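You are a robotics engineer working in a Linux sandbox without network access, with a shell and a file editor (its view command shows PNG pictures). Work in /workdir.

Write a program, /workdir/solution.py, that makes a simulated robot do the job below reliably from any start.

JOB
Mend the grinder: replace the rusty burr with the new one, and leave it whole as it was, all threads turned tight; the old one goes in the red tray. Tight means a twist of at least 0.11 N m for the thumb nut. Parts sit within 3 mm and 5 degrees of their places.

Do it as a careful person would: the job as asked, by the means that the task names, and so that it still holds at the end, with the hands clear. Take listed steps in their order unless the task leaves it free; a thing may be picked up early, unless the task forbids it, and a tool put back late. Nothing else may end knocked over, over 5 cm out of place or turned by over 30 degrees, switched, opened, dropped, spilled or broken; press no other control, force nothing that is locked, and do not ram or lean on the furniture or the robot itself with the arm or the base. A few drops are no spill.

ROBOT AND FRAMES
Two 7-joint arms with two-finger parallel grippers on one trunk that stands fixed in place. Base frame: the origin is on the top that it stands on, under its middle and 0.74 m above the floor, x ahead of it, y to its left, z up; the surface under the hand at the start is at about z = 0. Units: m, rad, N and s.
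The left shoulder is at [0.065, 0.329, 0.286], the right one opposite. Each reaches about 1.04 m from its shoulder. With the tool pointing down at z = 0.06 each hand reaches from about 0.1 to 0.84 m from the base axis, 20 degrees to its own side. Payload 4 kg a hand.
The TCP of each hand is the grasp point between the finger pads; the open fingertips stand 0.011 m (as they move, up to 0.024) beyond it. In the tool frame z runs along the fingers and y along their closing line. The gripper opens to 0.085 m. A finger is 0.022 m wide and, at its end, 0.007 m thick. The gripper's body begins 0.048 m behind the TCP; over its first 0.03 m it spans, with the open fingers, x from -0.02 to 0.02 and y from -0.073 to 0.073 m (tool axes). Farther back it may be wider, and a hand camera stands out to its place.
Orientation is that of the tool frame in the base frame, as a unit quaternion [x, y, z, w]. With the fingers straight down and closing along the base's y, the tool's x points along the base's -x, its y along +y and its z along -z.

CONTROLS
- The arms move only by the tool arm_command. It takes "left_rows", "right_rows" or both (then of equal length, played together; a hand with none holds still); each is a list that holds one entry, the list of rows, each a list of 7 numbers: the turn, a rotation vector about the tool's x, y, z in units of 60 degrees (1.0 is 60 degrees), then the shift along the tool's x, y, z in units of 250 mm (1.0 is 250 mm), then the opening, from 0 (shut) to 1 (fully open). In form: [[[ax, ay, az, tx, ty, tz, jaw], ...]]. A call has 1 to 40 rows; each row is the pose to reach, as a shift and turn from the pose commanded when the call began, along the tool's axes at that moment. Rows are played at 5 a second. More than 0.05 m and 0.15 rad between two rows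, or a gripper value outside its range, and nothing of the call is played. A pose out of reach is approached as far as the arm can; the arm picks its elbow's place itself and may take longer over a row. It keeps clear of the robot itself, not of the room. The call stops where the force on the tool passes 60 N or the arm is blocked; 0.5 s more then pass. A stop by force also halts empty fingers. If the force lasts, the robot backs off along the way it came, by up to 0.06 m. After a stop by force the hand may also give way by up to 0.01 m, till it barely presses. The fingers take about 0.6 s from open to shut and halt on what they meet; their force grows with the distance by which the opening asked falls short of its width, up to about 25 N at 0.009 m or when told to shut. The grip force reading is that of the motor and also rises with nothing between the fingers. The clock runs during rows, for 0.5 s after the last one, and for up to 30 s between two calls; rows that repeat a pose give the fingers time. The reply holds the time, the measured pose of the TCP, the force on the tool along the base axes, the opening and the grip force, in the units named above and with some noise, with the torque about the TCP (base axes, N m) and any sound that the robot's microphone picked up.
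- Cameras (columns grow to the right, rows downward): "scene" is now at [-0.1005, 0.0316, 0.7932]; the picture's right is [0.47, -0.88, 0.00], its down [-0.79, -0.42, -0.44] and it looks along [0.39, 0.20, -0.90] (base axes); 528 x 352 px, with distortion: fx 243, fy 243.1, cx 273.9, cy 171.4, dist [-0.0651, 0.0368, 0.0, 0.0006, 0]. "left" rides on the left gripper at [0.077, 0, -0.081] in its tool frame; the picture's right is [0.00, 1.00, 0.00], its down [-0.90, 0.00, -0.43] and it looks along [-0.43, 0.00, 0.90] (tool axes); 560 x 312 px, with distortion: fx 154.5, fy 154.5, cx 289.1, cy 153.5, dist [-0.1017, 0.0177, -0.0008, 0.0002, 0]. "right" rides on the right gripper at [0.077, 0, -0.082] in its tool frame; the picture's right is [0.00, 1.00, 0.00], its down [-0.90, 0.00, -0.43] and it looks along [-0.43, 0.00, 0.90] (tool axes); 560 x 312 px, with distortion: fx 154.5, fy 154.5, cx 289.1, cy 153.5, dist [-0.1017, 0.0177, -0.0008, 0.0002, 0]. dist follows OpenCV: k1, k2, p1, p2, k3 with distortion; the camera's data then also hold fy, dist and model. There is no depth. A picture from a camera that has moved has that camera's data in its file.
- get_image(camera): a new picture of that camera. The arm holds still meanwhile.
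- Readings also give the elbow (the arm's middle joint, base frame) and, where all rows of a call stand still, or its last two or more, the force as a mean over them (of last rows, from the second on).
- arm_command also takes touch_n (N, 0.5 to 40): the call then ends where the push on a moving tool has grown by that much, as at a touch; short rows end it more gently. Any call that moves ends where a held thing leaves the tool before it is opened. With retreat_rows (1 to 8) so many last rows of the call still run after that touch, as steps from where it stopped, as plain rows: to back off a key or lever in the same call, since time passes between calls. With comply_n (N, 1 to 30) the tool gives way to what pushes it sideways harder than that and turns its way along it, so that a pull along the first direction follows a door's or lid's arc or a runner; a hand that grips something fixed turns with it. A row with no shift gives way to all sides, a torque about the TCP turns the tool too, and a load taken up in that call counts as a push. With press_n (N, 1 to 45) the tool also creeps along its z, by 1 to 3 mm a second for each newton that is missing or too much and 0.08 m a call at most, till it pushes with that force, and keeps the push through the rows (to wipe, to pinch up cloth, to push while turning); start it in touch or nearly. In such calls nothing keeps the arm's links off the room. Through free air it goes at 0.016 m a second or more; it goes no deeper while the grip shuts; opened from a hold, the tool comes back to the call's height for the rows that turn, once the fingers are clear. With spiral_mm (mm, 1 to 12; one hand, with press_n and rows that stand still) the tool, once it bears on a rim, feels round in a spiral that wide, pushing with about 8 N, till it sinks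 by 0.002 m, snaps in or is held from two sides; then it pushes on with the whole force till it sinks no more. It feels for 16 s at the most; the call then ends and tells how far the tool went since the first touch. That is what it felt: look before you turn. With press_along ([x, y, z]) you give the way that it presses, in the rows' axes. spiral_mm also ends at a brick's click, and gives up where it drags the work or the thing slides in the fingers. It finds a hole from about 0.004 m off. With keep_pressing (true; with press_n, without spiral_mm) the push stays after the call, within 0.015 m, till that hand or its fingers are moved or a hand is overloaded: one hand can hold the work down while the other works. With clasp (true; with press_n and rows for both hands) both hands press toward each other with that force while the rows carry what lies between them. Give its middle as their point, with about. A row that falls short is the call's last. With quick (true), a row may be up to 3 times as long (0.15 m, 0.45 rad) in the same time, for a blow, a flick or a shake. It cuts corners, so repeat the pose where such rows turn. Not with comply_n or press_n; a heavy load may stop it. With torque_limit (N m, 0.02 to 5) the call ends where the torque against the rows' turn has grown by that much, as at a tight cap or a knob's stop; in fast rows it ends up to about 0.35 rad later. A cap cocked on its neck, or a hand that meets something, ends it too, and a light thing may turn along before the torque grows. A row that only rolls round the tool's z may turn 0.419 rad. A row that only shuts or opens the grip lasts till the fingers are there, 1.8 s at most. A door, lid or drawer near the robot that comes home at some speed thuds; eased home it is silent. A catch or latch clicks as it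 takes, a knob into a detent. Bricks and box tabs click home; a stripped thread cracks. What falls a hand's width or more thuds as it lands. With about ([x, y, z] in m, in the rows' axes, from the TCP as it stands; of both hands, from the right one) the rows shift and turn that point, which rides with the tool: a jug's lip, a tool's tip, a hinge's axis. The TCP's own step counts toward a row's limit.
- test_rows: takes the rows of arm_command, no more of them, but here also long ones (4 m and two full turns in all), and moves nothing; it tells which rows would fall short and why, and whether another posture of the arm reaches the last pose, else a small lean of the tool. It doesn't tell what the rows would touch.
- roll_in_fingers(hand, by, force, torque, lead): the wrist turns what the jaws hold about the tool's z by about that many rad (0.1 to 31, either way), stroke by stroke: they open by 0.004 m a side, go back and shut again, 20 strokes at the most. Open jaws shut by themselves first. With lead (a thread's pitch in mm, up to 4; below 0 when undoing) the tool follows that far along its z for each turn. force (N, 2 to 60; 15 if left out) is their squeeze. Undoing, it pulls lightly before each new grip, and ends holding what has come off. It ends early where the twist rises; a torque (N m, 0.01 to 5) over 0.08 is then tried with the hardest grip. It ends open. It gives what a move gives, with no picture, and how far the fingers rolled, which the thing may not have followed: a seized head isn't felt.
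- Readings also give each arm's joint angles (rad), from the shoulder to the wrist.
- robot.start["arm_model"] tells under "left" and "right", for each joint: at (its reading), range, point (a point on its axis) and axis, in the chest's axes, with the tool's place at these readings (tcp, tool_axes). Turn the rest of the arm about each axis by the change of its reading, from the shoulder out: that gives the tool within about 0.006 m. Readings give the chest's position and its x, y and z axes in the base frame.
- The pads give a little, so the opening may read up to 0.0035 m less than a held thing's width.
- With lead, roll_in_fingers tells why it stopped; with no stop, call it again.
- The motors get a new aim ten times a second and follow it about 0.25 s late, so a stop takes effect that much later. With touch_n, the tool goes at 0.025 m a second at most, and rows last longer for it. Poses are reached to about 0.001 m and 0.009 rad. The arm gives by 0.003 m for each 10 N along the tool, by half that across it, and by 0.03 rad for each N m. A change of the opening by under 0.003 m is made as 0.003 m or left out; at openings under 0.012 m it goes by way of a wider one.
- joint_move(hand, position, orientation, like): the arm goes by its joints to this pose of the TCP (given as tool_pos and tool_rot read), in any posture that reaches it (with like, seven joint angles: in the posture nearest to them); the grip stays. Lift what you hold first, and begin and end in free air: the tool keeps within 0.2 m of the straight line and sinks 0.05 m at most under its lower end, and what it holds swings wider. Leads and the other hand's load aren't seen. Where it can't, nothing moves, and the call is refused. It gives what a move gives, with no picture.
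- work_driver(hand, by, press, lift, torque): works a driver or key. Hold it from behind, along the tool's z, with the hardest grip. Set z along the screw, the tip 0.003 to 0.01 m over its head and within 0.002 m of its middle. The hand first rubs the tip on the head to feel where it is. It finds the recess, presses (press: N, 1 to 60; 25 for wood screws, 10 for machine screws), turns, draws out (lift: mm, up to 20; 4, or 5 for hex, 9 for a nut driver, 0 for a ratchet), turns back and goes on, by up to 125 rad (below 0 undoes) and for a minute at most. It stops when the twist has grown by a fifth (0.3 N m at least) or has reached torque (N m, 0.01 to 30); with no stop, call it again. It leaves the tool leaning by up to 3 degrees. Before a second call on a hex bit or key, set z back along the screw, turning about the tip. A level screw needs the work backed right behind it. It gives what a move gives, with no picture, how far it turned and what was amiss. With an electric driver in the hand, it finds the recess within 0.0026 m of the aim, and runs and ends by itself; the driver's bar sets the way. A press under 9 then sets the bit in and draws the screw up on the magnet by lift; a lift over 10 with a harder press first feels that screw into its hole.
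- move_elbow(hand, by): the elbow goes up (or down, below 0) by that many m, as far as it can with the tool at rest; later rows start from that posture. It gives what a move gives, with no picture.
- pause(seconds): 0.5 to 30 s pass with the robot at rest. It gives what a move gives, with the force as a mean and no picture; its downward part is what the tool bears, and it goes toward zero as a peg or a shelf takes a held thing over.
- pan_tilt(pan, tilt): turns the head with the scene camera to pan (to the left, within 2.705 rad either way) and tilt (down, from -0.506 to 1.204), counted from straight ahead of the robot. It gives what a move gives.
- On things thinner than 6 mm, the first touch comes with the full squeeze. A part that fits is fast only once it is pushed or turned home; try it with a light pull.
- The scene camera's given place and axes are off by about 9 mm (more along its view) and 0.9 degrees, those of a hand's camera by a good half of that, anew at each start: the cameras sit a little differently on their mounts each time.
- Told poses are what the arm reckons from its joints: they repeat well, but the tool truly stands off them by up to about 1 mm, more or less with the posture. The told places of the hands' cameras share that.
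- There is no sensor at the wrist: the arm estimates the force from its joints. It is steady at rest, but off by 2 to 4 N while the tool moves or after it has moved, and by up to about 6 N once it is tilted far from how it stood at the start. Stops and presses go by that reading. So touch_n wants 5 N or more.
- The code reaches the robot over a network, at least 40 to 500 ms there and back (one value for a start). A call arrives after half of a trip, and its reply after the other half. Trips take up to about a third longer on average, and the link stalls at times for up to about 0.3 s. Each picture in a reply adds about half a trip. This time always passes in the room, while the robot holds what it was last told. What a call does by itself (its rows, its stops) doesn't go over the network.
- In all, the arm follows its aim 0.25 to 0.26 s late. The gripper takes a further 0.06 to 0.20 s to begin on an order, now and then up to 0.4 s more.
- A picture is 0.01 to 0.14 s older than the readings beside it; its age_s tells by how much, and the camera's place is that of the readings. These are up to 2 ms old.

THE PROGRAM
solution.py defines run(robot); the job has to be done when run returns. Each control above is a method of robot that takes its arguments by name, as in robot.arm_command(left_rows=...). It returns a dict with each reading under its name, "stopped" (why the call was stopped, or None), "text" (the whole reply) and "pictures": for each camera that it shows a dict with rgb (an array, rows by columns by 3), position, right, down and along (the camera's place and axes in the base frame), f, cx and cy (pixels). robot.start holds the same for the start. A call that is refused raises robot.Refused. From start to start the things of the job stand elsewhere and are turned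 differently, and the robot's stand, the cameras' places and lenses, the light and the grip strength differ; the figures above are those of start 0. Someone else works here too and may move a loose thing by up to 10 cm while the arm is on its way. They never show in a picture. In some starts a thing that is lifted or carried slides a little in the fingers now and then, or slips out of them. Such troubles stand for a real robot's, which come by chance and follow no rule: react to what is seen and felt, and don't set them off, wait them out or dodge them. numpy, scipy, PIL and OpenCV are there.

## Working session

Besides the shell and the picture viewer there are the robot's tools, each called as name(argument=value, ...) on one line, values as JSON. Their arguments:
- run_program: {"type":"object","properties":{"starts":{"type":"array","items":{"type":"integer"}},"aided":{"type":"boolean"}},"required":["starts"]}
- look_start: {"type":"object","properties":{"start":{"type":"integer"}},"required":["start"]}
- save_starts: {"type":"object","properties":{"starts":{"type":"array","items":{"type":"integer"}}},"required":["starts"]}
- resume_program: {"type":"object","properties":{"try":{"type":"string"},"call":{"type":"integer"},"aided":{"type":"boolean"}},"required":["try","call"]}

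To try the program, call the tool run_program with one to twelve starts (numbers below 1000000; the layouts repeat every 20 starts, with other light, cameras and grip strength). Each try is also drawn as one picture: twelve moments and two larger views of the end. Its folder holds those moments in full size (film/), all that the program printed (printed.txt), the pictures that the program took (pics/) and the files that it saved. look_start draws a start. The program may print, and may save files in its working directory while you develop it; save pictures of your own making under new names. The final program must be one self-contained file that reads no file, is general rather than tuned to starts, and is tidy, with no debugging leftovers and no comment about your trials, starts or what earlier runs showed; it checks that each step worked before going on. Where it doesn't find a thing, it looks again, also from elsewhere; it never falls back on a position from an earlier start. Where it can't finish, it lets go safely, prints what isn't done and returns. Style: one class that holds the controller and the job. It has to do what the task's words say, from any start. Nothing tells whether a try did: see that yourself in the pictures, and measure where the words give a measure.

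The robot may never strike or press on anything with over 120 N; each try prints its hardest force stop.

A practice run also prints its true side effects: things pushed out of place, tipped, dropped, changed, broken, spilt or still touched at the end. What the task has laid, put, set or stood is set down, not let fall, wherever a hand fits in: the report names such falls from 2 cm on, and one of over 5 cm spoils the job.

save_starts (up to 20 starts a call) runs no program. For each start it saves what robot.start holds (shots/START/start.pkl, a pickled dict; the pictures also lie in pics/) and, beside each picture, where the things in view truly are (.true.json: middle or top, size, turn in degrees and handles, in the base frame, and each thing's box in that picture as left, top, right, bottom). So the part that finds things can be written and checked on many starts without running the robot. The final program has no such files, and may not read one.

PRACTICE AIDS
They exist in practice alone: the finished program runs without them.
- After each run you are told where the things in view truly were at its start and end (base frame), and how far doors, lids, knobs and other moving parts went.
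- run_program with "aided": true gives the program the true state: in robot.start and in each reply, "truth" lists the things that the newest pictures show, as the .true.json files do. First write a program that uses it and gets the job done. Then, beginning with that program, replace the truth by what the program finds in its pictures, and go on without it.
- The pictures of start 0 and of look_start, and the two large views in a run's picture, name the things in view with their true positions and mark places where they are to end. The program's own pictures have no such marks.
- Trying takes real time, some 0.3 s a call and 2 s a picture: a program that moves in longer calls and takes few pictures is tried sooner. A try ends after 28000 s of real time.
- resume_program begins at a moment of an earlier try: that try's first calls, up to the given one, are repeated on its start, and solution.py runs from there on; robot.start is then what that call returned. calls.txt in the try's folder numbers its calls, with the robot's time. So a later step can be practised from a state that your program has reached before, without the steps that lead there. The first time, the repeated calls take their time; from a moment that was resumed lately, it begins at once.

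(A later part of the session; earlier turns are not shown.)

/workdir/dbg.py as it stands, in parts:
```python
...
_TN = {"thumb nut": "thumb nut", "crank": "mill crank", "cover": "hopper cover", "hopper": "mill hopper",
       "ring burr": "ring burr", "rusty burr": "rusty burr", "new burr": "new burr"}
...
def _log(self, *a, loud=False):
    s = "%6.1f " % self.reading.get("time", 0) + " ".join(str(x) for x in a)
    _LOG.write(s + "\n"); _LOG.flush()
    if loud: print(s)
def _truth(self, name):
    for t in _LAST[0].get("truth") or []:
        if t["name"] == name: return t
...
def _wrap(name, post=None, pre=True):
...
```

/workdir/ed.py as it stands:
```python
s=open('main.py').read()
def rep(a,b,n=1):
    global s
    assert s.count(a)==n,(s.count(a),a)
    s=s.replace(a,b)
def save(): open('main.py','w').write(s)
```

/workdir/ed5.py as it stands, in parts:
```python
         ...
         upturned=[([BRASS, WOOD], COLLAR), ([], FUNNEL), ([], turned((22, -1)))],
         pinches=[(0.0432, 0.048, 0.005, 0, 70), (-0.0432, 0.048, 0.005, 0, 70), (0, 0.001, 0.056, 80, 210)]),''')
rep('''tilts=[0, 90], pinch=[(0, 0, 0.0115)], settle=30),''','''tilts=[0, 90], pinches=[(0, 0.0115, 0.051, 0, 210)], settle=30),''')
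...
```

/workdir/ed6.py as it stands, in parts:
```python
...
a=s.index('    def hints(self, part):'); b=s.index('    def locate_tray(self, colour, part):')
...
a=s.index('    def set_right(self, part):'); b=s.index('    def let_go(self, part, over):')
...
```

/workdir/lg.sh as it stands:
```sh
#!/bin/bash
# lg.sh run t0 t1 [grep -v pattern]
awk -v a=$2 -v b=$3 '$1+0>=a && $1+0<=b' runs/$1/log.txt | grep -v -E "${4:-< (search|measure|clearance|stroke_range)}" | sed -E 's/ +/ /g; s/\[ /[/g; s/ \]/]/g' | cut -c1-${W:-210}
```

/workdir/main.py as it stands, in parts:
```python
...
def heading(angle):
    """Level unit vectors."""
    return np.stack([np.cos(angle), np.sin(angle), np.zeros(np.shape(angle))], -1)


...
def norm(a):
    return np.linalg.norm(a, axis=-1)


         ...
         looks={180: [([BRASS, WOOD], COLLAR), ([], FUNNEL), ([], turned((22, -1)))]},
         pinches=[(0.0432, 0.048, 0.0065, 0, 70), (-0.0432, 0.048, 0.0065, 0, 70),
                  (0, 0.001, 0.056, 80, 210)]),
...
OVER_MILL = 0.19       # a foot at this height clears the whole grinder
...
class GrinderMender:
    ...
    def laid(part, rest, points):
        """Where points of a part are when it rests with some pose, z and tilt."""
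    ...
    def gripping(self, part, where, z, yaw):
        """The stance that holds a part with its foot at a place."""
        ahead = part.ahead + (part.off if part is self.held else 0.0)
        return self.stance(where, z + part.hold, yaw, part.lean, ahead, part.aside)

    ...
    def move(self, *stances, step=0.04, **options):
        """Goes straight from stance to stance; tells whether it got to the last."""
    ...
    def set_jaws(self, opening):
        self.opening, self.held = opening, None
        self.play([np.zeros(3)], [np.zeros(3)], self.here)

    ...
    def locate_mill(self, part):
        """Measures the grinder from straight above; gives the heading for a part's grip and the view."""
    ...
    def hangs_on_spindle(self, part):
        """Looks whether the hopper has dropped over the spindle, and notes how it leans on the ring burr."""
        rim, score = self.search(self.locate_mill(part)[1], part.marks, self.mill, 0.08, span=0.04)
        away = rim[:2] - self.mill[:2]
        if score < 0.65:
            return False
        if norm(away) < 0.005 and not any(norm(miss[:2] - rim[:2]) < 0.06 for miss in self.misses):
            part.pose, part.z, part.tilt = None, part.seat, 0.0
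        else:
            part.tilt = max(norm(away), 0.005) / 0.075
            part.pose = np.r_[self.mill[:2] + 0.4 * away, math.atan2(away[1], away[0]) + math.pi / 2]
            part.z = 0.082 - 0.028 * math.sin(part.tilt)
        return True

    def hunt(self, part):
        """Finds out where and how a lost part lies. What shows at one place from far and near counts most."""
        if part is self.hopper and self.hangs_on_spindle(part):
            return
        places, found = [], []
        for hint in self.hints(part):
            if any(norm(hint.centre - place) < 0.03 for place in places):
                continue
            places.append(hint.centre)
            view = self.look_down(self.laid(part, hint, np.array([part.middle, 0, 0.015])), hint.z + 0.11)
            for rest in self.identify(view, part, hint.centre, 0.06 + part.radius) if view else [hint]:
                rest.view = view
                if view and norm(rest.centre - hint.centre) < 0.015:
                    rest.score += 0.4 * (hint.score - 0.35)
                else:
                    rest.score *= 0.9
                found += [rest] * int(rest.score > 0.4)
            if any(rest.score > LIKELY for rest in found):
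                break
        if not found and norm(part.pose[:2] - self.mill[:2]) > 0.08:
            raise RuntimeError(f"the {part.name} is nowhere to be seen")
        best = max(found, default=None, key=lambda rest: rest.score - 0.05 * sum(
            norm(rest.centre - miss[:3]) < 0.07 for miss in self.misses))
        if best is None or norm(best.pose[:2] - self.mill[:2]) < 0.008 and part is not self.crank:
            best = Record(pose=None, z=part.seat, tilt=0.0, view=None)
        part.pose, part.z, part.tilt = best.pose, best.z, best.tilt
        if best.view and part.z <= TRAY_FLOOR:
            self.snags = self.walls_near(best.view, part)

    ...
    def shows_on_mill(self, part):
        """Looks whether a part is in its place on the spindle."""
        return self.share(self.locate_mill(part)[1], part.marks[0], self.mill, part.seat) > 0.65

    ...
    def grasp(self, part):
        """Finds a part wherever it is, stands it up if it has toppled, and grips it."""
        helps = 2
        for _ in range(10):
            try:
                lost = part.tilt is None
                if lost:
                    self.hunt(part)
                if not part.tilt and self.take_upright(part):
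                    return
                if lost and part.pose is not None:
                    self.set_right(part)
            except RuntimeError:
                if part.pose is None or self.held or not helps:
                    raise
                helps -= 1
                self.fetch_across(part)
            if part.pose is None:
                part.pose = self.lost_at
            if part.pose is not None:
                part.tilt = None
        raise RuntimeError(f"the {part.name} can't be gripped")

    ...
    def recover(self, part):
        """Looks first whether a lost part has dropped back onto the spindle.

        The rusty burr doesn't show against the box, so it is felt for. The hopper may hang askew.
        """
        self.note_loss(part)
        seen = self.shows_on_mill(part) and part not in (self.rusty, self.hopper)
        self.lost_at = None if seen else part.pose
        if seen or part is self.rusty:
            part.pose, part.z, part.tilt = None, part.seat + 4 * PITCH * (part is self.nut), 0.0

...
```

```bash
cd /workdir && W=190 ./lg.sh 033_start64 259 280 | head -50; echo; W=190 ./lg.sh 033_start65 355 372 | head -40; grep -h -B1 "< seize" runs/033_*/log.txt | grep -o "gap 0.00[0-9]*" | sort | uniq -c
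```

```text
 259.6 @ [0.1129 -0.1421 0.2516 3.9093 0.] ok F [0.8 -0.9 -0.8] gap 0.0181 q [1.24 -0.21 -0.04 2.23 -0.01 1.12 -0.51] 
 259.6 look 15 right here [0.1129 -0.1421 0.2516 3.9093 0.] joints [1.24 -0.21 -0.04 2.23 -0.01 1.12 -0.51]
 259.6 MILL [0.1681 -0.0887 4.4722] err mm [0.1 -0.7] deg 0.2
 259.6 HANG True est (array([9., -7., 104.]), 13) true (array([12., -13., 101.]), 21, [0.059, 0.144])
 259.6 HUNT hopper [0.174 -0.093 0.91] 0.07567021043647562 tilt 13 true ([0.18, -0.102, 0.101], 21)
 259.6 > set_right (hopper) 
 259.6 PINCH 22 0.2 [0.2086 -0.0654 0.1432 2.4805 -0.] lean 0.00 w 0.006
 262.8 @ [0.2089 -0.0657 0.2196 2.4805 -0.] ok F [-1. -1.9 0.9] gap 0.0267 q [1.05 0.1 -0. 2.06 0. 0.98 -1.71] 
 262.8 > seize (hopper, [0.2086 -0.0654 0.1832 2.4805 -0.], [0.2086 -0.0654 0.1432 2.4805 -0.]) 
 264.9 @ [0.2082 -0.0654 0.1827 2.4805 -0.] ok F [1. -0.5 -0.4] gap 0.0267 q [1.05 0.16 -0. 2.13 0. 0.85 -1.72] 
 264.9 < lower -0.0005
 267.1 @ [0.2082 -0.0653 0.1436 2.4805 -0.] ok F [0.6 -0.8 0.4] gap 0.0267 q [1.09 0.24 0.04 2.2 -0.01 0.7 -1.7] 
 267.1 < lower 0.0004
 268.3 @ [0.2083 -0.0652 0.1435 2.4805 -0.] ok F [1.2 -0.2 0.5] gap 0.0035 q [1.09 0.24 0.04 2.2 -0.01 0.7 -1.7] 
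 268.3 < seize True
 269.7 @ [0.2086 -0.0657 0.2017 2.4772 0.0019] NO F [-0.1 -0.4 -0.2] gap 0.0000 q [1.09 0.13 0.04 2.1 -0. 0.92 -1.71] goal [0.2086 -0.0654 0.22 2.4805 -0.] stopped in row 5 (right hand): the
 269.7 > recover (hopper) 
 270.9 @ [0.2086 -0.0657 0.2016 2.4772 0.0019] ok F [-0.2 -0.7 0.] gap 0.0181 q [1.09 0.13 0.04 2.1 -0. 0.92 -1.71] 
 271.9 @ [0.2087 -0.0654 0.2519 2.4772 0.0019] ok F [0.6 -0.6 -0.8] gap 0.0181 q [1.09 0.06 0.04 1.99 0. 1.09 -1.72] 
 271.9 > locate_mill (hopper) 
 274.6 @ [0.1029 -0.1308 0.2514 3.7093 0.] ok F [0.6 -0.4 -1.] gap 0.0181 q [1.22 -0.19 -0.11 2.21 -0.02 1.12 -0.74] 
 274.6 look 16 right here [0.1029 -0.1308 0.2514 3.7093 0.] joints [1.22 -0.19 -0.11 2.21 -0.02 1.12 -0.74]
 274.6 MILL [0.168 -0.0885 4.4738] err mm [0. -0.5] deg 0.3
 274.6 < shows_on_mill True
 274.6 > grasp (hopper) 
 274.6 > hunt (hopper) 
 274.6 > locate_mill (hopper) 
 276.2 @ [0.113 -0.1414 0.2511 3.9099 0.] ok F [-0.7 -0.4 0.3] gap 0.0181 q [1.27 -0.21 -0.01 2.23 -0.01 1.12 -0.51] 
 276.2 look 17 right here [0.113 -0.1414 0.2511 3.9099 0.] joints [1.27 -0.21 -0.01 2.23 -0.01 1.12 -0.51]
 276.2 MILL [0.168 -0.0886 4.4729] err mm [0. -0.6] deg 0.3
 276.2 HANG True est (array([6., -3., 104.]), 8) true (array([9., -5., 103.]), 14, [0.07, 0.136])
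 276.2 HUNT hopper [0.172 -0.09 1.107] 0.07825466544194844 tilt 8 true ([0.177, -0.094, 0.103], 14)
 276.2 > set_right (hopper) 
 276.2 PINCH 22 0.1 [0.1967 -0.0547 0.144 2.6779 -0.] lean 0.00 w 0.006
 279.3 @ [0.1965 -0.0542 0.2201 2.6779 -0.] ok F [0.7 -0.6 0.5] gap 0.0267 q [1.12 0.11 0.02 2.05 0. 0.99 -1.57] 
 279.3 > seize (hopper, [0.1967 -0.0547 0.184 2.6779 -0.], [0.1967 -0.0547 0.144 2.6779 -0.]) 

 355.2 @ [0.1844 0.0698 0.252 2.0004 0.] ok F [-0.5 0.3 0.9] gap 0.0179 q [0.87 0.03 -0.25 2.02 0. 1.09 0.02] 
 355.2 look 24 left here [0.1844 0.0698 0.252 2.0004 0.] joints [0.87 0.03 -0.25 2.02 0. 1.09 0.02]
 355.2 MILL [0.216 0.0002 5.1789] err mm [-0. 0.2] deg -0.3
 355.2 HANG True est (array([-4., -5., 104.]), 7) true (array([-5., -6., 103.]), 13, [0.067, 0.138])
 355.2 HUNT hopper [0.214 -0.003 -0.675] 0.07842404344214782 tilt 7 true ([0.211, -0.006, 0.103], 13)
 355.2 > set_right (hopper) 
 355.2 PINCH 22 0.1 [0.176 0.0194 0.1441 0.8961 -0.] lean 0.00 w 0.006
 358.5 @ [0.1746 0.0197 0.2194 0.8961 -0.] ok F [0. 0. 0.5] gap 0.0268 q [0.92 0.18 -0.34 1.98 0.07 1. 0.96] 
 358.5 > seize (hopper, [0.176 0.0194 0.1841 0.8961 -0.], [0.176 0.0194 0.1441 0.8961 -0.]) 
 360.6 @ [0.1759 0.0192 0.1846 0.8961 -0.] ok F [0.1 -0.3 0.6] gap 0.0268 q [0.93 0.24 -0.33 2.04 0.1 0.88 0.93] 
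 360.6 < lower 0.0005
 363.0 @ [0.1768 0.0191 0.1437 0.8961 -0.] ok F [-0.6 -1.2 1.5] gap 0.0268 q [0.95 0.32 -0.32 2.11 0.15 0.74 0.88] 
 363.0 < lower -0.0004
 364.3 @ [0.1767 0.0191 0.1434 0.8961 -0.] ok F [0. -0.5 1.4] gap 0.0044 q [0.95 0.32 -0.32 2.11 0.15 0.74 0.88] 
 364.3 < seize True
 366.1 @ [0.1759 0.0195 0.2206 0.8961 -0.] ok F [-0.2 0.6 -0.8] gap 0.0044 q [0.9 0.18 -0.35 1.97 0.07 1. 0.95] 
 366.1 < free_spot ([0.34 -0.13 4.1095], 4.1095)
 371.3 @ [0.3443 -0.1268 0.2557 3.5953 0.] NO F [0.3 -0.2 0.4] gap 0.0023 q [1.13 0.58 0.22 1.22 -0.13 1.35 -1.37] goal [0.3439 -0.1263 0.2556 3.5953 0.] left joints allow a turn about the t
 371.3 > recover (hopper) 
      2 gap 0.0032
      3 gap 0.0035
      5 gap 0.0036
      2 gap 0.0037
      7 gap 0.0039
      6 gap 0.0041
     10 gap 0.0043
      8 gap 0.0044
```

```bash
cd /workdir && cat > e.py <<'EOF'
from ed import *
rep('''            part.tilt = max(norm(away), 0.005) / 0.075
            part.pose = np.r_[self.mill[:2] + 0.4 * away, math.atan2(away[1], away[0]) + math.pi / 2]
            part.z = 0.082 - 0.028 * math.sin(part.tilt)
''','''            part.tilt = np.clip(norm(away) / 0.045, 0.1, 0.37)
            part.pose = np.r_[self.mill[:2] + 0.55 * away, math.atan2(away[1], away[0]) + math.pi / 2]
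            part.z = 0.08 - 0.028 * math.sin(part.tilt)
''')
rep('''        if part is self.hopper and self.hangs_on_spindle(part):
            return
        places, found = [], []
''','''        places, found = [], []
''')
rep('''                if lost:
                    self.hunt(part)
''','''                if lost and not (part is self.hopper and self.hangs_on_spindle(part)):
                    self.hunt(part)
''')
rep('''        seen = self.shows_on_mill(part) and part not in (self.rusty, self.hopper)
''','''        seen = part not in (self.rusty, self.hopper) and self.shows_on_mill(part)
''')
rep('''pinches=[(0.0432, 0.048, 0.0065, 0, 70), (-0.0432, 0.048, 0.0065, 0, 70),''',
'''pinches=[(0.0432, 0.048, 0.005, 0, 70), (-0.0432, 0.048, 0.005, 0, 70),''')
save()
EOF
python3 e.py
cat > x3.py <<'EOF'

# ---- experiment: parts are let fall over the spindle, on their way out and in
_RNG = np.random.default_rng()
_COUNT = {}
def _drop_over(self, part):
    yaw = self.here[3]
    wide = part in (self.hopper, self.ring)
    z = _RNG.uniform(part.seat + 0.03 if wide else 0.163, OVER_MILL)
    r = _RNG.uniform(0.0, 0.008 if wide else 0.004)
    off = r * heading(_RNG.uniform(0, math.tau))[:2]
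    if norm(self.here[:2] - self.gripping(part, self.mill, 0, yaw)[:2]) > 0.02:
        yaw = self.locate_mill(part)[0]
    self.move(self.gripping(part, self.mill, OVER_MILL, yaw))
    self.move(self.gripping(part, self.mill, z, yaw), step=0.015)
    self.move(self.gripping(part, self.mill[:2] + off, z, yaw), step=0.01)
    _log(self, "DROP", part.name, "z %.3f off %.4f" % (z, r))
    self.set_jaws(part.width + 0.006)
    self.robot.pause(seconds=1.0)
    raise LookupError("dropped " + part.name)
def _some(f):
    def g(self, part):
        key = (part.name, f.__name__)
        if hasattr(part, "hull") and key not in _COUNT and not (f.__name__ == "lay_aside" and (part.name, "build_in") in _COUNT):
            _COUNT[key] = 1
            _drop_over(self, part)
        return f(self, part)
    g.__name__ = f.__name__
    return g
for _n in ("lay_aside", "scrap", "build_in", "screw_on"):
    setattr(GrinderMender, _n, _some(getattr(GrinderMender, _n)))
def _rel(self, part):
    t = _truth(self, _TN[part.name])
    return t and (np.round(1000 * (np.array(t["centre"]) - [*self.mill[:2], 0])), t.get("tilt"), t["foot_top_z"])
def _p_hang(self, r, part):
    c = None if part.pose is None or part.tilt is None else self.laid(part, part, np.array([0, 0, 0.0225]))
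    _log(self, "HANG", r, "est", None if c is None else (np.round(1000 * (c - [*self.mill[:2], 0])), round(math.degrees(part.tilt))), "true", _rel(self, part))
_wrap("hangs_on_spindle", _p_hang, pre=False)
_wrap("recover", lambda self, r, part: _log(self, "RECOVER", part.name, "on mill" if part.pose is None else "lost", "true", _rel(self, part)), pre=False)
import builtins
def print(*a):
    if "dropped" not in a[0]: builtins.print(*a)
EOF
cat main.py dbg.py x3.py > solution.py; python3 -c "import solution"; rm -f log.txt
```

```text
(no output)
```

run_program(starts=[68,69,70,71,72,73], aided=true)

```text
start 68: the program ran to its end; ended at 637 s after 347 calls; force stops 0; side effects: mill nut on the floor; picture: runs/034_start68/film.png
truly, at the start (base frame, m): coffee grinder middle [0.373, -0.087, 0.079], turned -144.0 degrees; grounds drawer middle [0.361, -0.07, 0.031], turned -144.0 degrees; new burr middle [0.247, -0.315, 0.022], turned 36.0 degrees; mill hopper middle [0.373, -0.087, 0.097], turned -144.0 degrees; hopper cover middle [0.373, -0.087, 0.125], turned -144.0 degrees; mill crank middle [0.339, -0.112, 0.153], turned -144.0 degrees; thumb nut middle [0.373, -0.087, 0.157], turned -144.0 degrees; scrap tray top [0.344, 0.286, 0.004], turned -112.0 degrees; mill leaflet middle [0.624, 0.019, 0.133], turned -102.0 degrees; spares tray middle [0.247, -0.315, 0.006], turned -54.0 degrees
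truly, at the end (base frame, m): coffee grinder middle [0.373, -0.086, 0.079], turned -144.0 degrees; grounds drawer middle [0.361, -0.07, 0.031], turned -144.0 degrees; new burr middle [0.247, -0.315, 0.022], turned 36.0 degrees; mill hopper middle [0.373, -0.086, 0.097], turned -144.0 degrees; hopper cover middle [0.373, -0.086, 0.125], turned -144.0 degrees; mill crank middle [0.338, -0.113, 0.149], turned -144.0 degrees; scrap tray top [0.344, 0.286, 0.004], turned -112.0 degrees; mill leaflet middle [0.624, 0.019, 0.133], turned -102.0 degrees; spares tray middle [0.247, -0.315, 0.006], turned -54.0 degrees
 225.7 HUNT thumb nut None 0.148 tilt 0 true ([-0.809, -0.461, -0.726], 90)
 270.4 HUNT thumb nut None 0.148 tilt 0 true ([-0.809, -0.461, -0.726], 90)
 314.2 HUNT thumb nut None 0.148 tilt 0 true ([-0.809, -0.461, -0.726], 90)
 356.1 HUNT thumb nut None 0.148 tilt 0 true ([-0.809, -0.461, -0.726], 90)
 401.1 HUNT thumb nut None 0.148 tilt 0 true ([-0.809, -0.461, -0.726], 90)
 443.4 HUNT thumb nut None 0.148 tilt 0 true ([-0.809, -0.461, -0.726], 90)
 493.2 HUNT thumb nut None 0.148 tilt 0 true ([-0.809, -0.461, -0.726], 90)
 532.6 HUNT thumb nut None 0.148 tilt 0 true ([-0.809, -0.461, -0.726], 90)
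 579.5 HUNT thumb nut None 0.148 tilt 0 true ([-0.809, -0.461, -0.726], 90)
 618.0 HUNT thumb nut None 0.148 tilt 0 true ([-0.809, -0.461, -0.726], 90)
Stopped: the thumb nut can't be gripped. Not done: take off the thumb nut; take off the crank; take off the cover; take off the hopper; take off the ring burr; put the rusty burr in the red tray; put in the new burr; put back the ring burr; put back the hopper; put back the cover; put back the crank; screw the thumb nut tight.
 636.5 end; cpu 82 left

start 69: the program ran to its end; ended at 1243 s after 632 calls; force stops 0; side effects: mill burr was dropped, not set down; mill ring was dropped, not set down; mill nut was dropped, not set down; mill crank was dropped, not set down; mill rusty was dropped, not set down; picture: runs/034_start69/film.png
truly, at the start (base frame, m): coffee grinder middle [0.517, 0.111, 0.079], turned -173.0 degrees; grounds drawer middle [0.515, 0.131, 0.031], turned -173.0 degrees; new burr middle [0.214, 0.047, 0.022], turned -120.0 degrees; mill hopper middle [0.517, 0.111, 0.097], turned -173.0 degrees; hopper cover middle [0.517, 0.111, 0.125], turned -173.0 degrees; mill crank middle [0.475, 0.106, 0.153], turned -173.0 degrees; thumb nut middle [0.517, 0.111, 0.157], turned -173.0 degrees; scrap tray top [0.713, 0.121, 0.004], turned 146.0 degrees; mill leaflet middle [0.583, -0.195, 0.133], turned -175.0 degrees; spares tray middle [0.214, 0.047, 0.006], turned 150.0 degrees
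truly, at the end (base frame, m): coffee grinder middle [0.517, 0.111, 0.079], turned -173.0 degrees; mill hopper middle [0.516, 0.111, 0.097], turned 168.0 degrees; hopper cover middle [0.517, 0.111, 0.125], turned -157.0 degrees; mill crank middle [0.561, 0.116, 0.149], turned 7.0 degrees; thumb nut middle [0.44, 0.074, 0.013], turned 30.0 degrees; rusty burr middle [0.714, 0.117, 0.022], turned -175.0 degrees; scrap tray top [0.716, 0.12, 0.004], turned 146.0 degrees; mill leaflet middle [0.583, -0.195, 0.133], turned -175.0 degrees; spares tray middle [0.211, 0.047, 0.006], turned 150.0 degrees; red tray middle [0.716, 0.12, 0.013], turned 146.0 degrees
Stopped: the thumb nut can't be gripped. Not done: screw the thumb nut tight.
1242.5 end; cpu 173 left

start 70: the program ran to its end; ended at 720 s after 309 calls; force stops 0; side effects: none; picture: runs/034_start70/film.png
truly, at the start (base frame, m): coffee grinder middle [0.348, -0.088, 0.079], turned -114.0 degrees; grounds drawer middle [0.329, -0.08, 0.031], turned -114.0 degrees; new burr middle [0.309, -0.305, 0.022], turned 23.0 degrees; mill hopper middle [0.348, -0.088, 0.097], turned -114.0 degrees; hopper cover middle [0.348, -0.088, 0.125], turned -114.0 degrees; mill crank middle [0.331, -0.127, 0.153], turned -114.0 degrees; thumb nut middle [0.348, -0.088, 0.157], turned -114.0 degrees; scrap tray top [0.326, 0.28, 0.004], turned -78.0 degrees; spares tray middle [0.309, -0.305, 0.006], turned -67.0 degrees; mill leaflet middle [0.608, -0.021, 0.133], turned -82.0 degrees; red tray middle [0.326, 0.28, 0.013], turned -78.0 degrees
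truly, at the end (base frame, m): coffee grinder middle [0.348, -0.088, 0.079], turned -114.0 degrees; grounds drawer middle [0.329, -0.08, 0.031], turned -114.0 degrees; new burr middle [0.31, -0.306, 0.022], turned 23.0 degrees; hopper cover middle [0.348, -0.088, 0.125], turned -114.0 degrees; mill crank middle [0.178, 0.01, 0.014], turned -138.0 degrees; thumb nut middle [0.14, -0.15, 0.01], turned -170.0 degrees; scrap tray top [0.326, 0.28, 0.004], turned -78.0 degrees; spares tray middle [0.31, -0.307, 0.006], turned -67.0 degrees
 358.5 HUNT crank [ 0.242 -0.196  4.608] 0.0 tilt 74 true ([0.222, -0.237, 0.013], 109)
Stopped: the crank can't be gripped. Not done: take off the crank; take off the cover; take off the hopper; take off the ring burr; put the rusty burr in the red tray; put in the new burr; put back the ring burr; put back the hopper; put back the cover; put back the crank; screw the thumb nut tight.
 720.3 end; cpu 172 left

start 71: the program ran to its end; ended at 1626 s after 771 calls; force stops 0; side effects: mill rusty was dropped, not set down; mill crank was dropped, not set down; mill burr was dropped, not set down; picture: runs/034_start71/film.png
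truly, at the start (base frame, m): coffee grinder middle [0.161, -0.037, 0.079], turned -64.0 degrees; grounds drawer middle [0.143, -0.046, 0.031], turned -64.0 degrees; new burr middle [0.259, -0.334, 0.022], turned 4.0 degrees; mill hopper middle [0.161, -0.037, 0.097], turned -64.0 degrees; hopper cover middle [0.161, -0.037, 0.125], turned -64.0 degrees; mill crank middle [0.18, -0.075, 0.153], turned -64.0 degrees; thumb nut middle [0.161, -0.037, 0.157], turned -64.0 degrees; scrap tray top [0.213, 0.236, 0.004], turned -117.0 degrees; mill leaflet middle [0.604, -0.079, 0.133], turned -102.0 degrees; spares tray middle [0.259, -0.334, 0.006], turned -86.0 degrees
truly, at the end (base frame, m): coffee grinder middle [0.161, -0.036, 0.079], turned -64.0 degrees; grounds drawer middle [0.143, -0.045, 0.031], turned -64.0 degrees; hopper cover middle [0.16, -0.036, 0.124], turned -103.0 degrees; mill crank middle [0.18, -0.074, 0.153], turned -64.0 degrees; thumb nut middle [0.161, -0.036, 0.157], turned -61.0 degrees; rusty burr middle [0.214, 0.237, 0.022], turned -73.0 degrees; scrap tray top [0.213, 0.236, 0.004], turned -117.0 degrees; red tray middle [0.213, 0.236, 0.013], turned -117.0 degrees; spares tray middle [0.259, -0.334, 0.006], turned -86.0 degrees
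the ring burr has left the fingers; looking for it
the hopper has left the fingers; looking for it
The grinder is mended.
1625.5 end; cpu 151 left

start 72: the program ran to its end; ended at 1417 s after 702 calls; force stops 0; side effects: mill crank was dropped, not set down; mill burr was dropped, not set down; picture: runs/034_start72/film.png
truly, at the start (base frame, m): coffee grinder middle [0.372, -0.058, 0.079], turned -101.0 degrees; grounds drawer middle [0.352, -0.054, 0.031], turned -101.0 degrees; new burr middle [0.279, -0.377, 0.022], turned -28.0 degrees; mill hopper middle [0.372, -0.058, 0.097], turned -101.0 degrees; hopper cover middle [0.372, -0.058, 0.125], turned -101.0 degrees; mill crank middle [0.364, -0.1, 0.153], turned -101.0 degrees; thumb nut middle [0.372, -0.058, 0.157], turned -101.0 degrees; scrap tray top [0.228, 0.24, 0.004], turned -80.0 degrees; mill leaflet middle [0.588, -0.181, 0.133], turned -85.0 degrees; red tray middle [0.228, 0.24, 0.013], turned -80.0 degrees; spares tray middle [0.279, -0.377, 0.006], turned -118.0 degrees
truly, at the end (base frame, m): coffee grinder middle [0.369, -0.058, 0.079], turned -105.0 degrees; grounds drawer middle [0.35, -0.053, 0.031], turned -105.0 degrees; new burr middle [0.369, -0.058, 0.08], turned -15.0 degrees; mill hopper middle [0.369, -0.058, 0.097], turned 103.0 degrees; hopper cover middle [0.369, -0.057, 0.124], turned -65.0 degrees; mill crank middle [0.358, -0.099, 0.153], turned -105.0 degrees; thumb nut middle [0.369, -0.058, 0.157], turned -52.0 degrees; rusty burr middle [0.229, 0.239, 0.022], turned -107.0 degrees; scrap tray top [0.228, 0.24, 0.004], turned -80.0 degrees; mill leaflet middle [0.588, -0.181, 0.133], turned -85.0 degrees; red tray middle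 [0.228, 0.24, 0.013], turned -80.0 degrees; spares tray middle [0.279, -0.377, 0.006], turned -118.0 degrees
 346.8 HUNT crank [ 0.253 -0.357  2.775] 0.0 tilt 74 true ([0.221, -0.326, 0.017], 95)
the new burr has left the fingers; looking for it
the new burr has left the fingers; looking for it
 767.2 MOVED coffee grinder [ 0.372 -0.058 -0.101] [ 0.369 -0.058 -0.105]
the cover has left the fingers; looking for it
The grinder is mended.
1417.0 end; cpu 186 right

start 73: the program ran to its end; ended at 1297 s after 656 calls; force stops 0; side effects: mill hopper was dropped, not set down; mill crank was dropped, not set down; mill burr was dropped, not set down; picture: runs/034_start73/film.png
truly, at the start (base frame, m): coffee grinder middle [0.252, -0.04, 0.079], turned -57.0 degrees; grounds drawer middle [0.235, -0.051, 0.031], turned -57.0 degrees; new burr middle [0.279, -0.286, 0.022], turned 23.0 degrees; mill hopper middle [0.252, -0.04, 0.097], turned -57.0 degrees; hopper cover middle [0.252, -0.04, 0.125], turned -57.0 degrees; mill crank middle [0.275, -0.076, 0.153], turned -57.0 degrees; thumb nut middle [0.252, -0.04, 0.157], turned -57.0 degrees; scrap tray top [0.289, 0.302, 0.004], turned -110.0 degrees; mill leaflet middle [0.5, 0.185, 0.133], turned -94.0 degrees; spares tray middle [0.279, -0.286, 0.006], turned -67.0 degrees
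truly, at the end (base frame, m): coffee grinder middle [0.251, -0.041, 0.079], turned -55.0 degrees; grounds drawer middle [0.235, -0.052, 0.031], turned -55.0 degrees; new burr middle [0.251, -0.041, 0.08], turned 32.0 degrees; mill hopper middle [0.25, -0.041, 0.097], turned -25.0 degrees; hopper cover middle [0.251, -0.041, 0.124], turned -121.0 degrees; mill crank middle [0.275, -0.076, 0.153], turned -56.0 degrees; thumb nut middle [0.251, -0.041, 0.157], turned -68.0 degrees; rusty burr middle [0.291, 0.299, 0.022], turned -58.0 degrees; scrap tray top [0.289, 0.302, 0.004], turned -110.0 degrees; spares tray middle [0.279, -0.286, 0.006], turned -67.0 degrees; mill leaflet middle [0.5, 0.185, 0.133], turned -94.0 degrees
 245.9 HUNT crank [ 0.358 -0.259  1.676] 0.0 tilt 0 true ([0.355, -0.214, 0.008], 166)
the crank has left the fingers; looking for it
The grinder is mended.
1296.5 end; cpu 136 right
```

```bash
cd /workdir && for s in 69 70 71 72 73; do echo == $s; grep -E "DROP|RECOVER|HANG" runs/034_start$s/log.txt | sed -E 's/ +/ /g; s/\[ /[/g; s/array//g' | awk '/DROP/{printf "%s %s %s z%s r%s |", $1,$3,($4=="z"?"":$4),$(NF-2),$NF; next} /RECOVER/{ $1="";$2=""; print; next} {if ($3=="True") print}' | cut -c1-150; done
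```

```text
== 69
182.0 thumb nut z0.176 r0.0021 |  thumb nut on mill true (([0., 0., 164.]), 0, [0.154, 0.173])
226.7 crank  z0.172 r0.0039 |  crank lost true (([-192., -117., 14.]), 74, [-0.006, 0.034])
378.9 cover  z0.164 r0.0015 |  cover on mill true (([1., 0., 125.]), 0, [0.113, 0.136])
428.1 hopper  z0.126 r0.0055 |  hopper lost true (([0., 0., 97.]), 0, [0.074, 0.119])
 434.2 HANG True est (([-9., -12., 101.]), 19) true (([-13., -13., 102.]), 21, [0.058, 0.145])
507.5 ring burr z0.164 r0.0041 |  ring burr on mill true (([0., 0., 74.]), 0, [0.062, 0.085])
561.1 rusty burr z0.177 r0.0009 |  rusty burr on mill true (([0., 0., 80.]), 0, [0.062, 0.098])
613.2 new burr z0.168 r0.0003 |  new burr on mill true (([0., 1., 80.]), 0, [0.062, 0.098])
669.6 ring burr z0.093 r0.0048 |  ring burr on mill true (([-1., 1., 74.]), 0, [0.062, 0.085])
724.3 hopper  z0.105 r0.0075 |  hopper lost true (([-83., 30., 211.]), 1, [0.187, 0.234])
 730.4 HANG True est (([11., 2., 102.]), 14) true (([9., 4., 103.]), 14, [0.067, 0.139])
800.2 cover  z0.172 r0.0033 |  cover on mill true (([0., -0., 125.]), 0, [0.113, 0.136])
846.1 crank  z0.174 r0.0010 |  crank lost true (([184., 55., 10.]), 169, [-0.018, 0.037])
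1014.0 thumb nut z0.177 r0.0006 |  thumb nut lost true (([-77., -37., 13.]), 90, [-0.006, 0.032])
== 70
167.0 thumb nut z0.164 r0.0021 |  thumb nut lost true (([66., -52., 10.]), 0, [0.0, 0.019])
271.4 crank  z0.187 r0.0026 |  crank lost true (([-125., -150., 13.]), 109, [-0.009, 0.034])
== 71
180.6 thumb nut z0.167 r0.0017 |  thumb nut lost true (([-108., -77., 10.]), 180, [0.0, 0.019])
403.1 crank  z0.189 r0.0025 |  crank lost true (([45., -168., 14.]), 74, [-0.006, 0.034])
531.9 cover  z0.167 r0.0015 |  cover on mill true (([1., 1., 125.]), 0, [0.113, 0.136])
584.1 hopper  z0.129 r0.0060 |  hopper lost true (([0., 0., 97.]), 0, [0.074, 0.119])
 591.4 HANG True est (([-9., -12., 101.]), 19) true (([-10., -14., 102.]), 21, [0.058, 0.145])
676.9 ring burr z0.116 r0.0074 |  ring burr on mill true (([1., -1., 74.]), 0, [0.062, 0.085])
  ring burr on mill true (([1., -1., 74.]), 0, [0.062, 0.085])
758.4 rusty burr z0.183 r0.0005 |  rusty burr on mill true (([-0., 0., 80.]), 0, [0.062, 0.098])
816.9 new burr z0.179 r0.0001 |  new burr on mill true (([0., -0., 80.]), 0, [0.062, 0.098])
875.6 ring burr z0.166 r0.0053 |  ring burr on mill true (([0., -1., 74.]), 0, [0.062, 0.085])
933.8 hopper  z0.137 r0.0020 |  hopper lost true (([4., 88., 212.]), 1, [0.189, 0.235])
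 940.8 HANG True est (([-14., -5., 101.]), 18) true (([-11., -4., 103.]), 15, [0.069, 0.137])
  hopper lost true (([221., 190., 23.]), 0, [0.0, 0.045])
1050.7 cover  z0.169 r0.0035 |  cover on mill true (([0., -0., 125.]), 0, [0.113, 0.136])
1101.4 crank  z0.174 r0.0014 |  crank lost true (([94., -120., 8.]), 166, [-0.021, 0.038])
1283.9 thumb nut z0.182 r0.0040 |  thumb nut lost true (([26., 33., 132.]), 180, [0.122, 0.141])
== 72
171.7 thumb nut z0.170 r0.0023 |  thumb nut on mill true (([1., -0., 164.]), 0, [0.154, 0.173])
237.2 crank  z0.190 r0.0033 |  crank lost true (([-150., -268., 17.]), 95, [-0.002, 0.036])
476.3 cover  z0.171 r0.0006 |  cover on mill true (([1., 1., 125.]), 0, [0.113, 0.136])
527.2 hopper  z0.108 r0.0061 |  hopper lost true (([1., 1., 97.]), 0, [0.074, 0.119])
 533.8 HANG True est (([8., 5., 102.]), 11) true (([8., 5., 103.]), 14, [0.066, 0.14])
610.2 ring burr z0.114 r0.0032 |  ring burr on mill true (([2., 1., 74.]), 0, [0.062, 0.085])
667.3 rusty burr z0.175 r0.0032 |  rusty burr on mill true (([2., -0., 80.]), 0, [0.062, 0.098])
724.4 new burr z0.170 r0.0024 |  new burr on mill true (([1., -1., 80.]), 0, [0.062, 0.098])
  new burr on mill true (([1., -0., 80.]), 0, [0.062, 0.098])
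  new burr on mill true (([0., -1., 80.]), 0, [0.062, 0.098])
821.2 ring burr z0.148 r0.0078 |  ring burr on mill true (([1., -0., 74.]), 0, [0.062, 0.085])
877.5 hopper  z0.179 r0.0055 |  hopper lost true (([-91., -3., 210.]), 1, [0.187, 0.234])
 883.6 HANG True est (([-3., -14., 101.]), 18) true (([-5., -17., 101.]), 21, [0.058, 0.145])
  cover lost true (([-188., 70., 12.]), 0, [0.0, 0.023])
1002.1 crank  z0.177 r0.0026 |  crank lost true (([-32., -204., 14.]), 74, [-0.006, 0.034])
1123.6 thumb nut z0.168 r0.0033 |  thumb nut lost true (([-40., 59., 76.]), 90, [0.056, 0.095])
== 73
170.3 thumb nut z0.176 r0.0012 |  thumb nut on mill true (([1., -0., 164.]), 0, [0.154, 0.173])
219.8 crank  z0.177 r0.0034 |  crank lost true (([104., -174., 8.]), 166, [-0.021, 0.038])
408.1 cover  z0.181 r0.0032 |  cover on mill true (([1., 0., 125.]), 0, [0.113, 0.136])
458.1 hopper  z0.187 r0.0004 |  hopper lost true (([1., -0., 97.]), 0, [0.074, 0.119])
 464.4 HANG True est (([5., -14., 101.]), 18) true (([7., -17., 101.]), 21, [0.061, 0.142])
541.6 ring burr z0.158 r0.0040 |  ring burr on mill true (([1., 0., 74.]), 0, [0.062, 0.085])
598.2 rusty burr z0.163 r0.0033 |  rusty burr on mill true (([1., 0., 80.]), 0, [0.062, 0.098])
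656.8 new burr z0.175 r0.0003 |  new burr on mill true (([1., -0., 80.]), 0, [0.062, 0.098])
712.5 ring burr z0.188 r0.0048 |  ring burr on mill true (([1., -0., 74.]), 0, [0.062, 0.085])
769.0 hopper  z0.184 r0.0061 |  hopper lost true (([-57., -69., 210.]), 1, [0.187, 0.234])
 775.3 HANG True est (([8., 0., 102.]), 10) true (([9., 2., 103.]), 13, [0.069, 0.136])
857.8 cover  z0.172 r0.0017 |  cover on mill true (([0., -0., 125.]), 0, [0.113, 0.136])
911.1 crank  z0.166 r0.0029 |  crank lost true (([213., -158., 14.]), 74, [-0.006, 0.034])
  crank lost true (([211., -139., 14.]), 74, [-0.006, 0.034])
1071.2 thumb nut z0.170 r0.0006 |  thumb nut on mill true (([0., -1., 164.]), 0, [0.154, 0.173])
```

```bash
cd /workdir && grep -E "HUNT|PINCH|seize|PART|take_upright" runs/034_start70/log.txt | sed -E 's/ +/ /g; s/\[ /[/g' | awk '$1>190' | grep -v "> seize" | cut -c1-150 | head -50
```

```text
 192.3 < seize False
 194.7 < take_upright False
 194.7 PINCH 50 9.2 [0.4157 -0.1409 0.0263 2.618 -0.2094] lean -0.21 w 0.026
 207.5 < seize True
 231.6 HUNT thumb nut [0.141 -0.13 0. ] 0.0 tilt 0 true ([0.141, -0.13, 0.01], 0)
 231.6 > take_upright (thumb nut) 
 236.9 PART thumb nut 1.3398765191208248 [0.1407 -0.13 -0. ] err mm [-0.3 0. ] tilt 0 deg -144.0
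 244.6 < seize True
 244.6 < take_upright True
 256.8 > take_upright (crank) 
 267.3 < seize True
 267.3 < take_upright True
 358.5 HUNT crank [0.242 -0.196 4.608] 0.0 tilt 74 true ([0.222, -0.237, 0.013], 109)
 358.5 PINCH 3 9.3 [0.2094 -0.2775 0.0278 3.0369 0. ] lean 0.00 w 0.024
 374.0 < seize True
 396.2 HUNT crank [0.226 0.019 3.875] 0.0 tilt 74 true ([0.184, 0.002, 0.014], 74)
 396.2 PINCH 6 7.2 [0.1475 -0.0198 0.0278 2.3038 0. ] lean 0.00 w 0.024
 413.3 < seize True
 437.9 HUNT crank [0.223 0.025 3.875] 0.0 tilt 74 true ([0.18, 0.009, 0.014], 74)
 437.9 PINCH 6 7.5 [0.1441 -0.0134 0.0278 2.3038 0. ] lean 0.00 w 0.024
 453.8 < seize True
 473.8 HUNT crank [0.221 0.029 3.927] 0.0 tilt 74 true ([0.179, 0.01, 0.014], 74)
 473.8 PINCH 6 7.4 [0.1448 -0.0138 0.0278 2.3562 0. ] lean 0.00 w 0.024
 487.9 < seize True
 507.5 HUNT crank [0.222 0.026 3.875] 0.0 tilt 74 true ([0.179, 0.01, 0.014], 74)
 507.5 PINCH 6 7.5 [0.143 -0.0128 0.0278 2.3038 0. ] lean 0.00 w 0.024
 521.3 < seize True
 542.9 HUNT crank [0.222 0.026 3.875] 0.0 tilt 74 true ([0.179, 0.01, 0.014], 74)
 542.9 PINCH 6 7.5 [0.143 -0.0128 0.0278 2.3038 0. ] lean 0.00 w 0.024
 557.4 < seize True
 577.0 HUNT crank [0.221 0.028 3.927] 0.0 tilt 74 true ([0.179, 0.01, 0.014], 74)
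 577.0 PINCH 6 7.4 [0.144 -0.0144 0.0278 2.3562 0. ] lean 0.00 w 0.024
 592.0 < seize True
 614.2 HUNT crank [0.222 0.026 3.875] 0.0 tilt 74 true ([0.179, 0.01, 0.014], 74)
 614.2 PINCH 6 7.5 [0.143 -0.0129 0.0278 2.3038 0. ] lean 0.00 w 0.024
 634.3 < seize True
 655.7 HUNT crank [0.221 0.026 3.875] 0.0 tilt 74 true ([0.178, 0.01, 0.014], 74)
 655.7 PINCH 6 7.6 [0.1426 -0.0127 0.0278 2.3038 0. ] lean 0.00 w 0.024
 670.7 < seize True
 691.4 HUNT crank [0.22 0.028 3.927] 0.0 tilt 74 true ([0.178, 0.01, 0.014], 74)
 691.4 PINCH 6 7.4 [0.1436 -0.0145 0.0278 2.3562 0. ] lean 0.00 w 0.024
 706.6 < seize True
```

```bash
cd /workdir && grep -E "HUNT|PINCH|seize|PART|take_upright|fetch_across|change_hands|< lower" runs/034_start69/log.txt | sed -E 's/ +/ /g; s/\[ /[/g' | awk '$1>1014' | grep -v "> seize" | cut -c1-130 | head -40; ls runs/034_start69/pics | tail -3;  grep -E "HUNT|PINCH|seize|PART|take_upright|MILL|put_on" runs/034_start69/log.txt | sed -E 's/ +/ /g; s/\[ /[/g' | awk '$1>830 && $1<1014' | grep -v "> seize" | cut -c1-130 | tail -12
```

```text
1033.5 HUNT thumb nut [0.436 0.081 0.524] 0.0 tilt 90 true ([0.44, 0.073, 0.013], 90)
1033.5 PINCH 4 19.4 [0.4354 0.0702 0.0269 3.6652 0.4 ] lean 0.40 w 0.019
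1043.5 < lower -0.0010
1045.9 < lower 0.0058
1045.9 < seize False
1052.8 HUNT thumb nut [0.435 0.081 0.524] 0.0 tilt 90 true ([0.44, 0.074, 0.013], 90)
1052.8 PINCH 4 22.3 [0.44 0.0731 0.0278 0.5236 0. ] lean 0.00 w 0.019
1072.6 < lower 0.0167
1072.6 < seize False
1080.5 HUNT thumb nut [0.435 0.081 0.576] 0.0 tilt 90 true ([0.44, 0.074, 0.013], 90)
1080.5 PINCH 4 23.9 [0.4356 0.0702 0.0269 3.7176 0.4 ] lean 0.40 w 0.019
1092.1 < lower 0.0000
1094.5 < lower 0.0062
1094.5 < seize False
1101.0 HUNT thumb nut [0.436 0.081 0.524] 0.0 tilt 90 true ([0.44, 0.074, 0.013], 90)
1101.0 PINCH 4 27.5 [0.4358 0.0703 0.0269 3.6652 0.4 ] lean 0.40 w 0.019
1110.8 < lower -0.0002
1113.2 < lower 0.0055
1113.2 < seize False
1120.8 HUNT thumb nut [0.435 0.082 0.524] 0.0 tilt 90 true ([0.44, 0.074, 0.013], 90)
1120.8 PINCH 4 27.4 [0.4399 0.0735 0.0278 0.5236 0. ] lean 0.00 w 0.019
1135.8 < lower 0.0166
1135.8 < seize False
1143.9 HUNT thumb nut [0.436 0.082 0.524] 0.0 tilt 90 true ([0.44, 0.074, 0.013], 90)
1143.9 PINCH 4 29.6 [0.441 0.0734 0.0278 0.5236 0. ] lean 0.00 w 0.019
1157.1 < lower 0.0166
1157.1 < seize False
1164.8 HUNT thumb nut [0.436 0.082 0.524] 0.0 tilt 90 true ([0.44, 0.074, 0.013], 90)
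1164.8 PINCH 4 30.7 [0.4357 0.0706 0.0269 3.6652 0.4 ] lean 0.40 w 0.019
1176.1 < lower -0.0003
1178.4 < lower 0.0054
1178.4 < seize False
1185.6 HUNT thumb nut [0.435 0.081 0.576] 0.0 tilt 90 true ([0.44, 0.074, 0.013], 90)
1185.6 PINCH 4 35.5 [0.4401 0.0728 0.0278 0.576 0. ] lean 0.00 w 0.019
1199.8 < lower 0.0167
1199.8 < seize False
1207.0 HUNT thumb nut [0.435 0.081 0.576] 0.0 tilt 90 true ([0.44, 0.074, 0.013], 90)
1207.0 PINCH 4 35.7 [0.4354 0.0697 0.0269 3.7176 0.4 ] lean 0.40 w 0.019
1218.2 < lower -0.0010
1220.6 < lower 0.0062
681_left.png
683_left.json
683_left.png
 968.1 PART crank 2.9217349801283383 [0.3984 0.2563 2.9217] err mm [-0.1 -0.4] tilt 0 deg 0.4
 975.9 < seize True
 975.9 < take_upright True
 975.9 > put_on (crank, 0.1360) 
 982.6 MILL [0.5168 0.1103 0.1227] err mm [-0.2 -0.7] deg -180.0
 989.2 < put_on True
 997.8 MILL [0.517 0.1102 0.122 ] err mm [-0. -0.8] deg 180.0
 997.8 > take_upright (thumb nut) 
1000.8 PART thumb nut 3.4986501512621957 [0.4596 0.3088 3.4987] err mm [-0.4 -0.2] tilt 0 deg 66.5
1007.5 < seize True
1007.5 < take_upright True
1010.4 MILL [0.5168 0.1103 0.1222] err mm [-0.2 -0.7] deg -180.0
```

```bash
cd /workdir && grep -E "MILL" runs/034_start69/log.txt | sed -E 's/ +/ /g; s/\[ /[/g' | head -4; grep -E "MILL" runs/0*/log.txt | awk '{d=$NF; if (d<0) d=-d; if (d>20 && $(NF-1)=="deg") print $1}' | cut -d: -f1 | sort | uniq -c; W=170 ./lg.sh 034_start69 0 62 "< (measure|clearance|stroke_range)|@" | head -40
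```

```text
 46.6 MILL [0.5168 0.1104 0.122 ] err mm [-0.2 -0.6] deg 180.0
 49.4 MILL [0.5166 0.1107 0.1219] err mm [-0.4 -0.3] deg 180.0
 188.2 MILL [0.5168 0.1106 0.1224] err mm [-0.2 -0.4] deg -180.0
 190.5 MILL [0.5167 0.1108 0.1224] err mm [-0.3 -0.2] deg -180.0
     43 runs/034_start69/log.txt
 0.0 < search ([0.516 0.112 0.], 0.8651)
 0.0 < search ([0.72 0.116 0.], 0.7740)
 0.0 < search ([0.22 0.044 0.], 0.9041)
 0.0 < search ([0.5 0.1 0.], 0.8074)
 0.0 < search ([0.748 0.056 0.], 0.4872)
 0.0 < search ([0.204 0.044 0.], 1.0055)
 0.0 < search ([0.5 0.12 0.], 0.8313)
 0.0 < search ([0.716 0.132 0.], 0.8892)
 0.0 < search ([0.216 0.056 0.], 1.0058)
 0.0 < choose_hand left
 0.0 > stow (right) 
 4.8 < joint_move True
 4.8 > calibrate () 
 4.8 > swing_to ([0.5148 0.035 0.327 4.6971 0.]) 
 18.7 < joint_move True
 18.7 look 1 left here [0.5148 0.0352 0.3273 4.6971 0.] joints [0.59 0.57 0.03 1.01 -0.01 1.56 -2.12]
 18.7 < search ([0.522 0.11 0.], 0.8458)
 20.6 look 2 left here [0.5289 0.0331 0.2142 4.7986 0.] joints [0.59 0.66 0.06 1.22 -0.04 1.27 -2.19]
 20.6 < search ([0.519 0.1085 0.1047], 1.0110)
 20.6 unpoised at 16 of 18 [0.4604 0.1429 0.215 2.728 0.] 0.9
 20.6 > swing_to ([0.4561 0.1498 0.215 2.5986 0.]) 
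 29.7 < joint_move True
 30.7 look 3 left here [0.4555 0.1498 0.2146 2.5986 0.] joints [0.42 0.39 -0. 1.69 0. 1.07 0.12]
 30.7 < search ([0.5145 0.1085 0.1192], 1.0104)
 35.4 look 4 left here [0.5857 0.1539 0.2152 0.5986 0.] joints [0.08 0.7 -0.46 1.22 0.3 1.29 2.01]
 35.4 < search ([0.5175 0.1115 0.1179], 1.0033)
 42.8 look 5 left here [0.5006 0.0801 0.2249 4.0986 0.5236] joints [1.2 0.64 0.64 1.47 0.17 1.16 -1.68]
 42.8 < search ([0.516 0.107 0.1196], 0.9909)
 46.6 look 6 left here [0.4569 0.1502 0.2856 2.5986 0.] joints [0.56 0.32 0.2 1.54 -0.07 1.28 0.18]
 46.6 < search ([0.5145 0.11 0.1167], 0.9940)
 46.6 < solve_mount ([-0.0015 -0.0026 0.001 -0.0011 -0.0005 0.0037], [0.5168 0.1104 0.122], 0.1962)
 46.6 MILL [0.5168 0.1104 0.122] err mm [-0.2 -0.6] deg 180.0
 46.6 mount [-0.0015 -0.0026 0.001 -0.0011 -0.0005 0.0037]
 46.6 > shift (thumb nut, lay_aside) 
 46.6 > grasp (thumb nut) 
 46.6 > take_upright (thumb nut) 
 46.6 > locate_mill (thumb nut) 
 49.4 look 7 left here [0.4471 0.1441 0.2165 2.6948 0.] joints [0.62 0.38 0.24 1.7 -0.1 1.08 0.1]
 49.4 < search ([0.5168 0.1104 0.122], 1.0011)
 49.4 MILL [0.5166 0.1107 0.1219] err mm [-0.4 -0.3] deg 180.0
```

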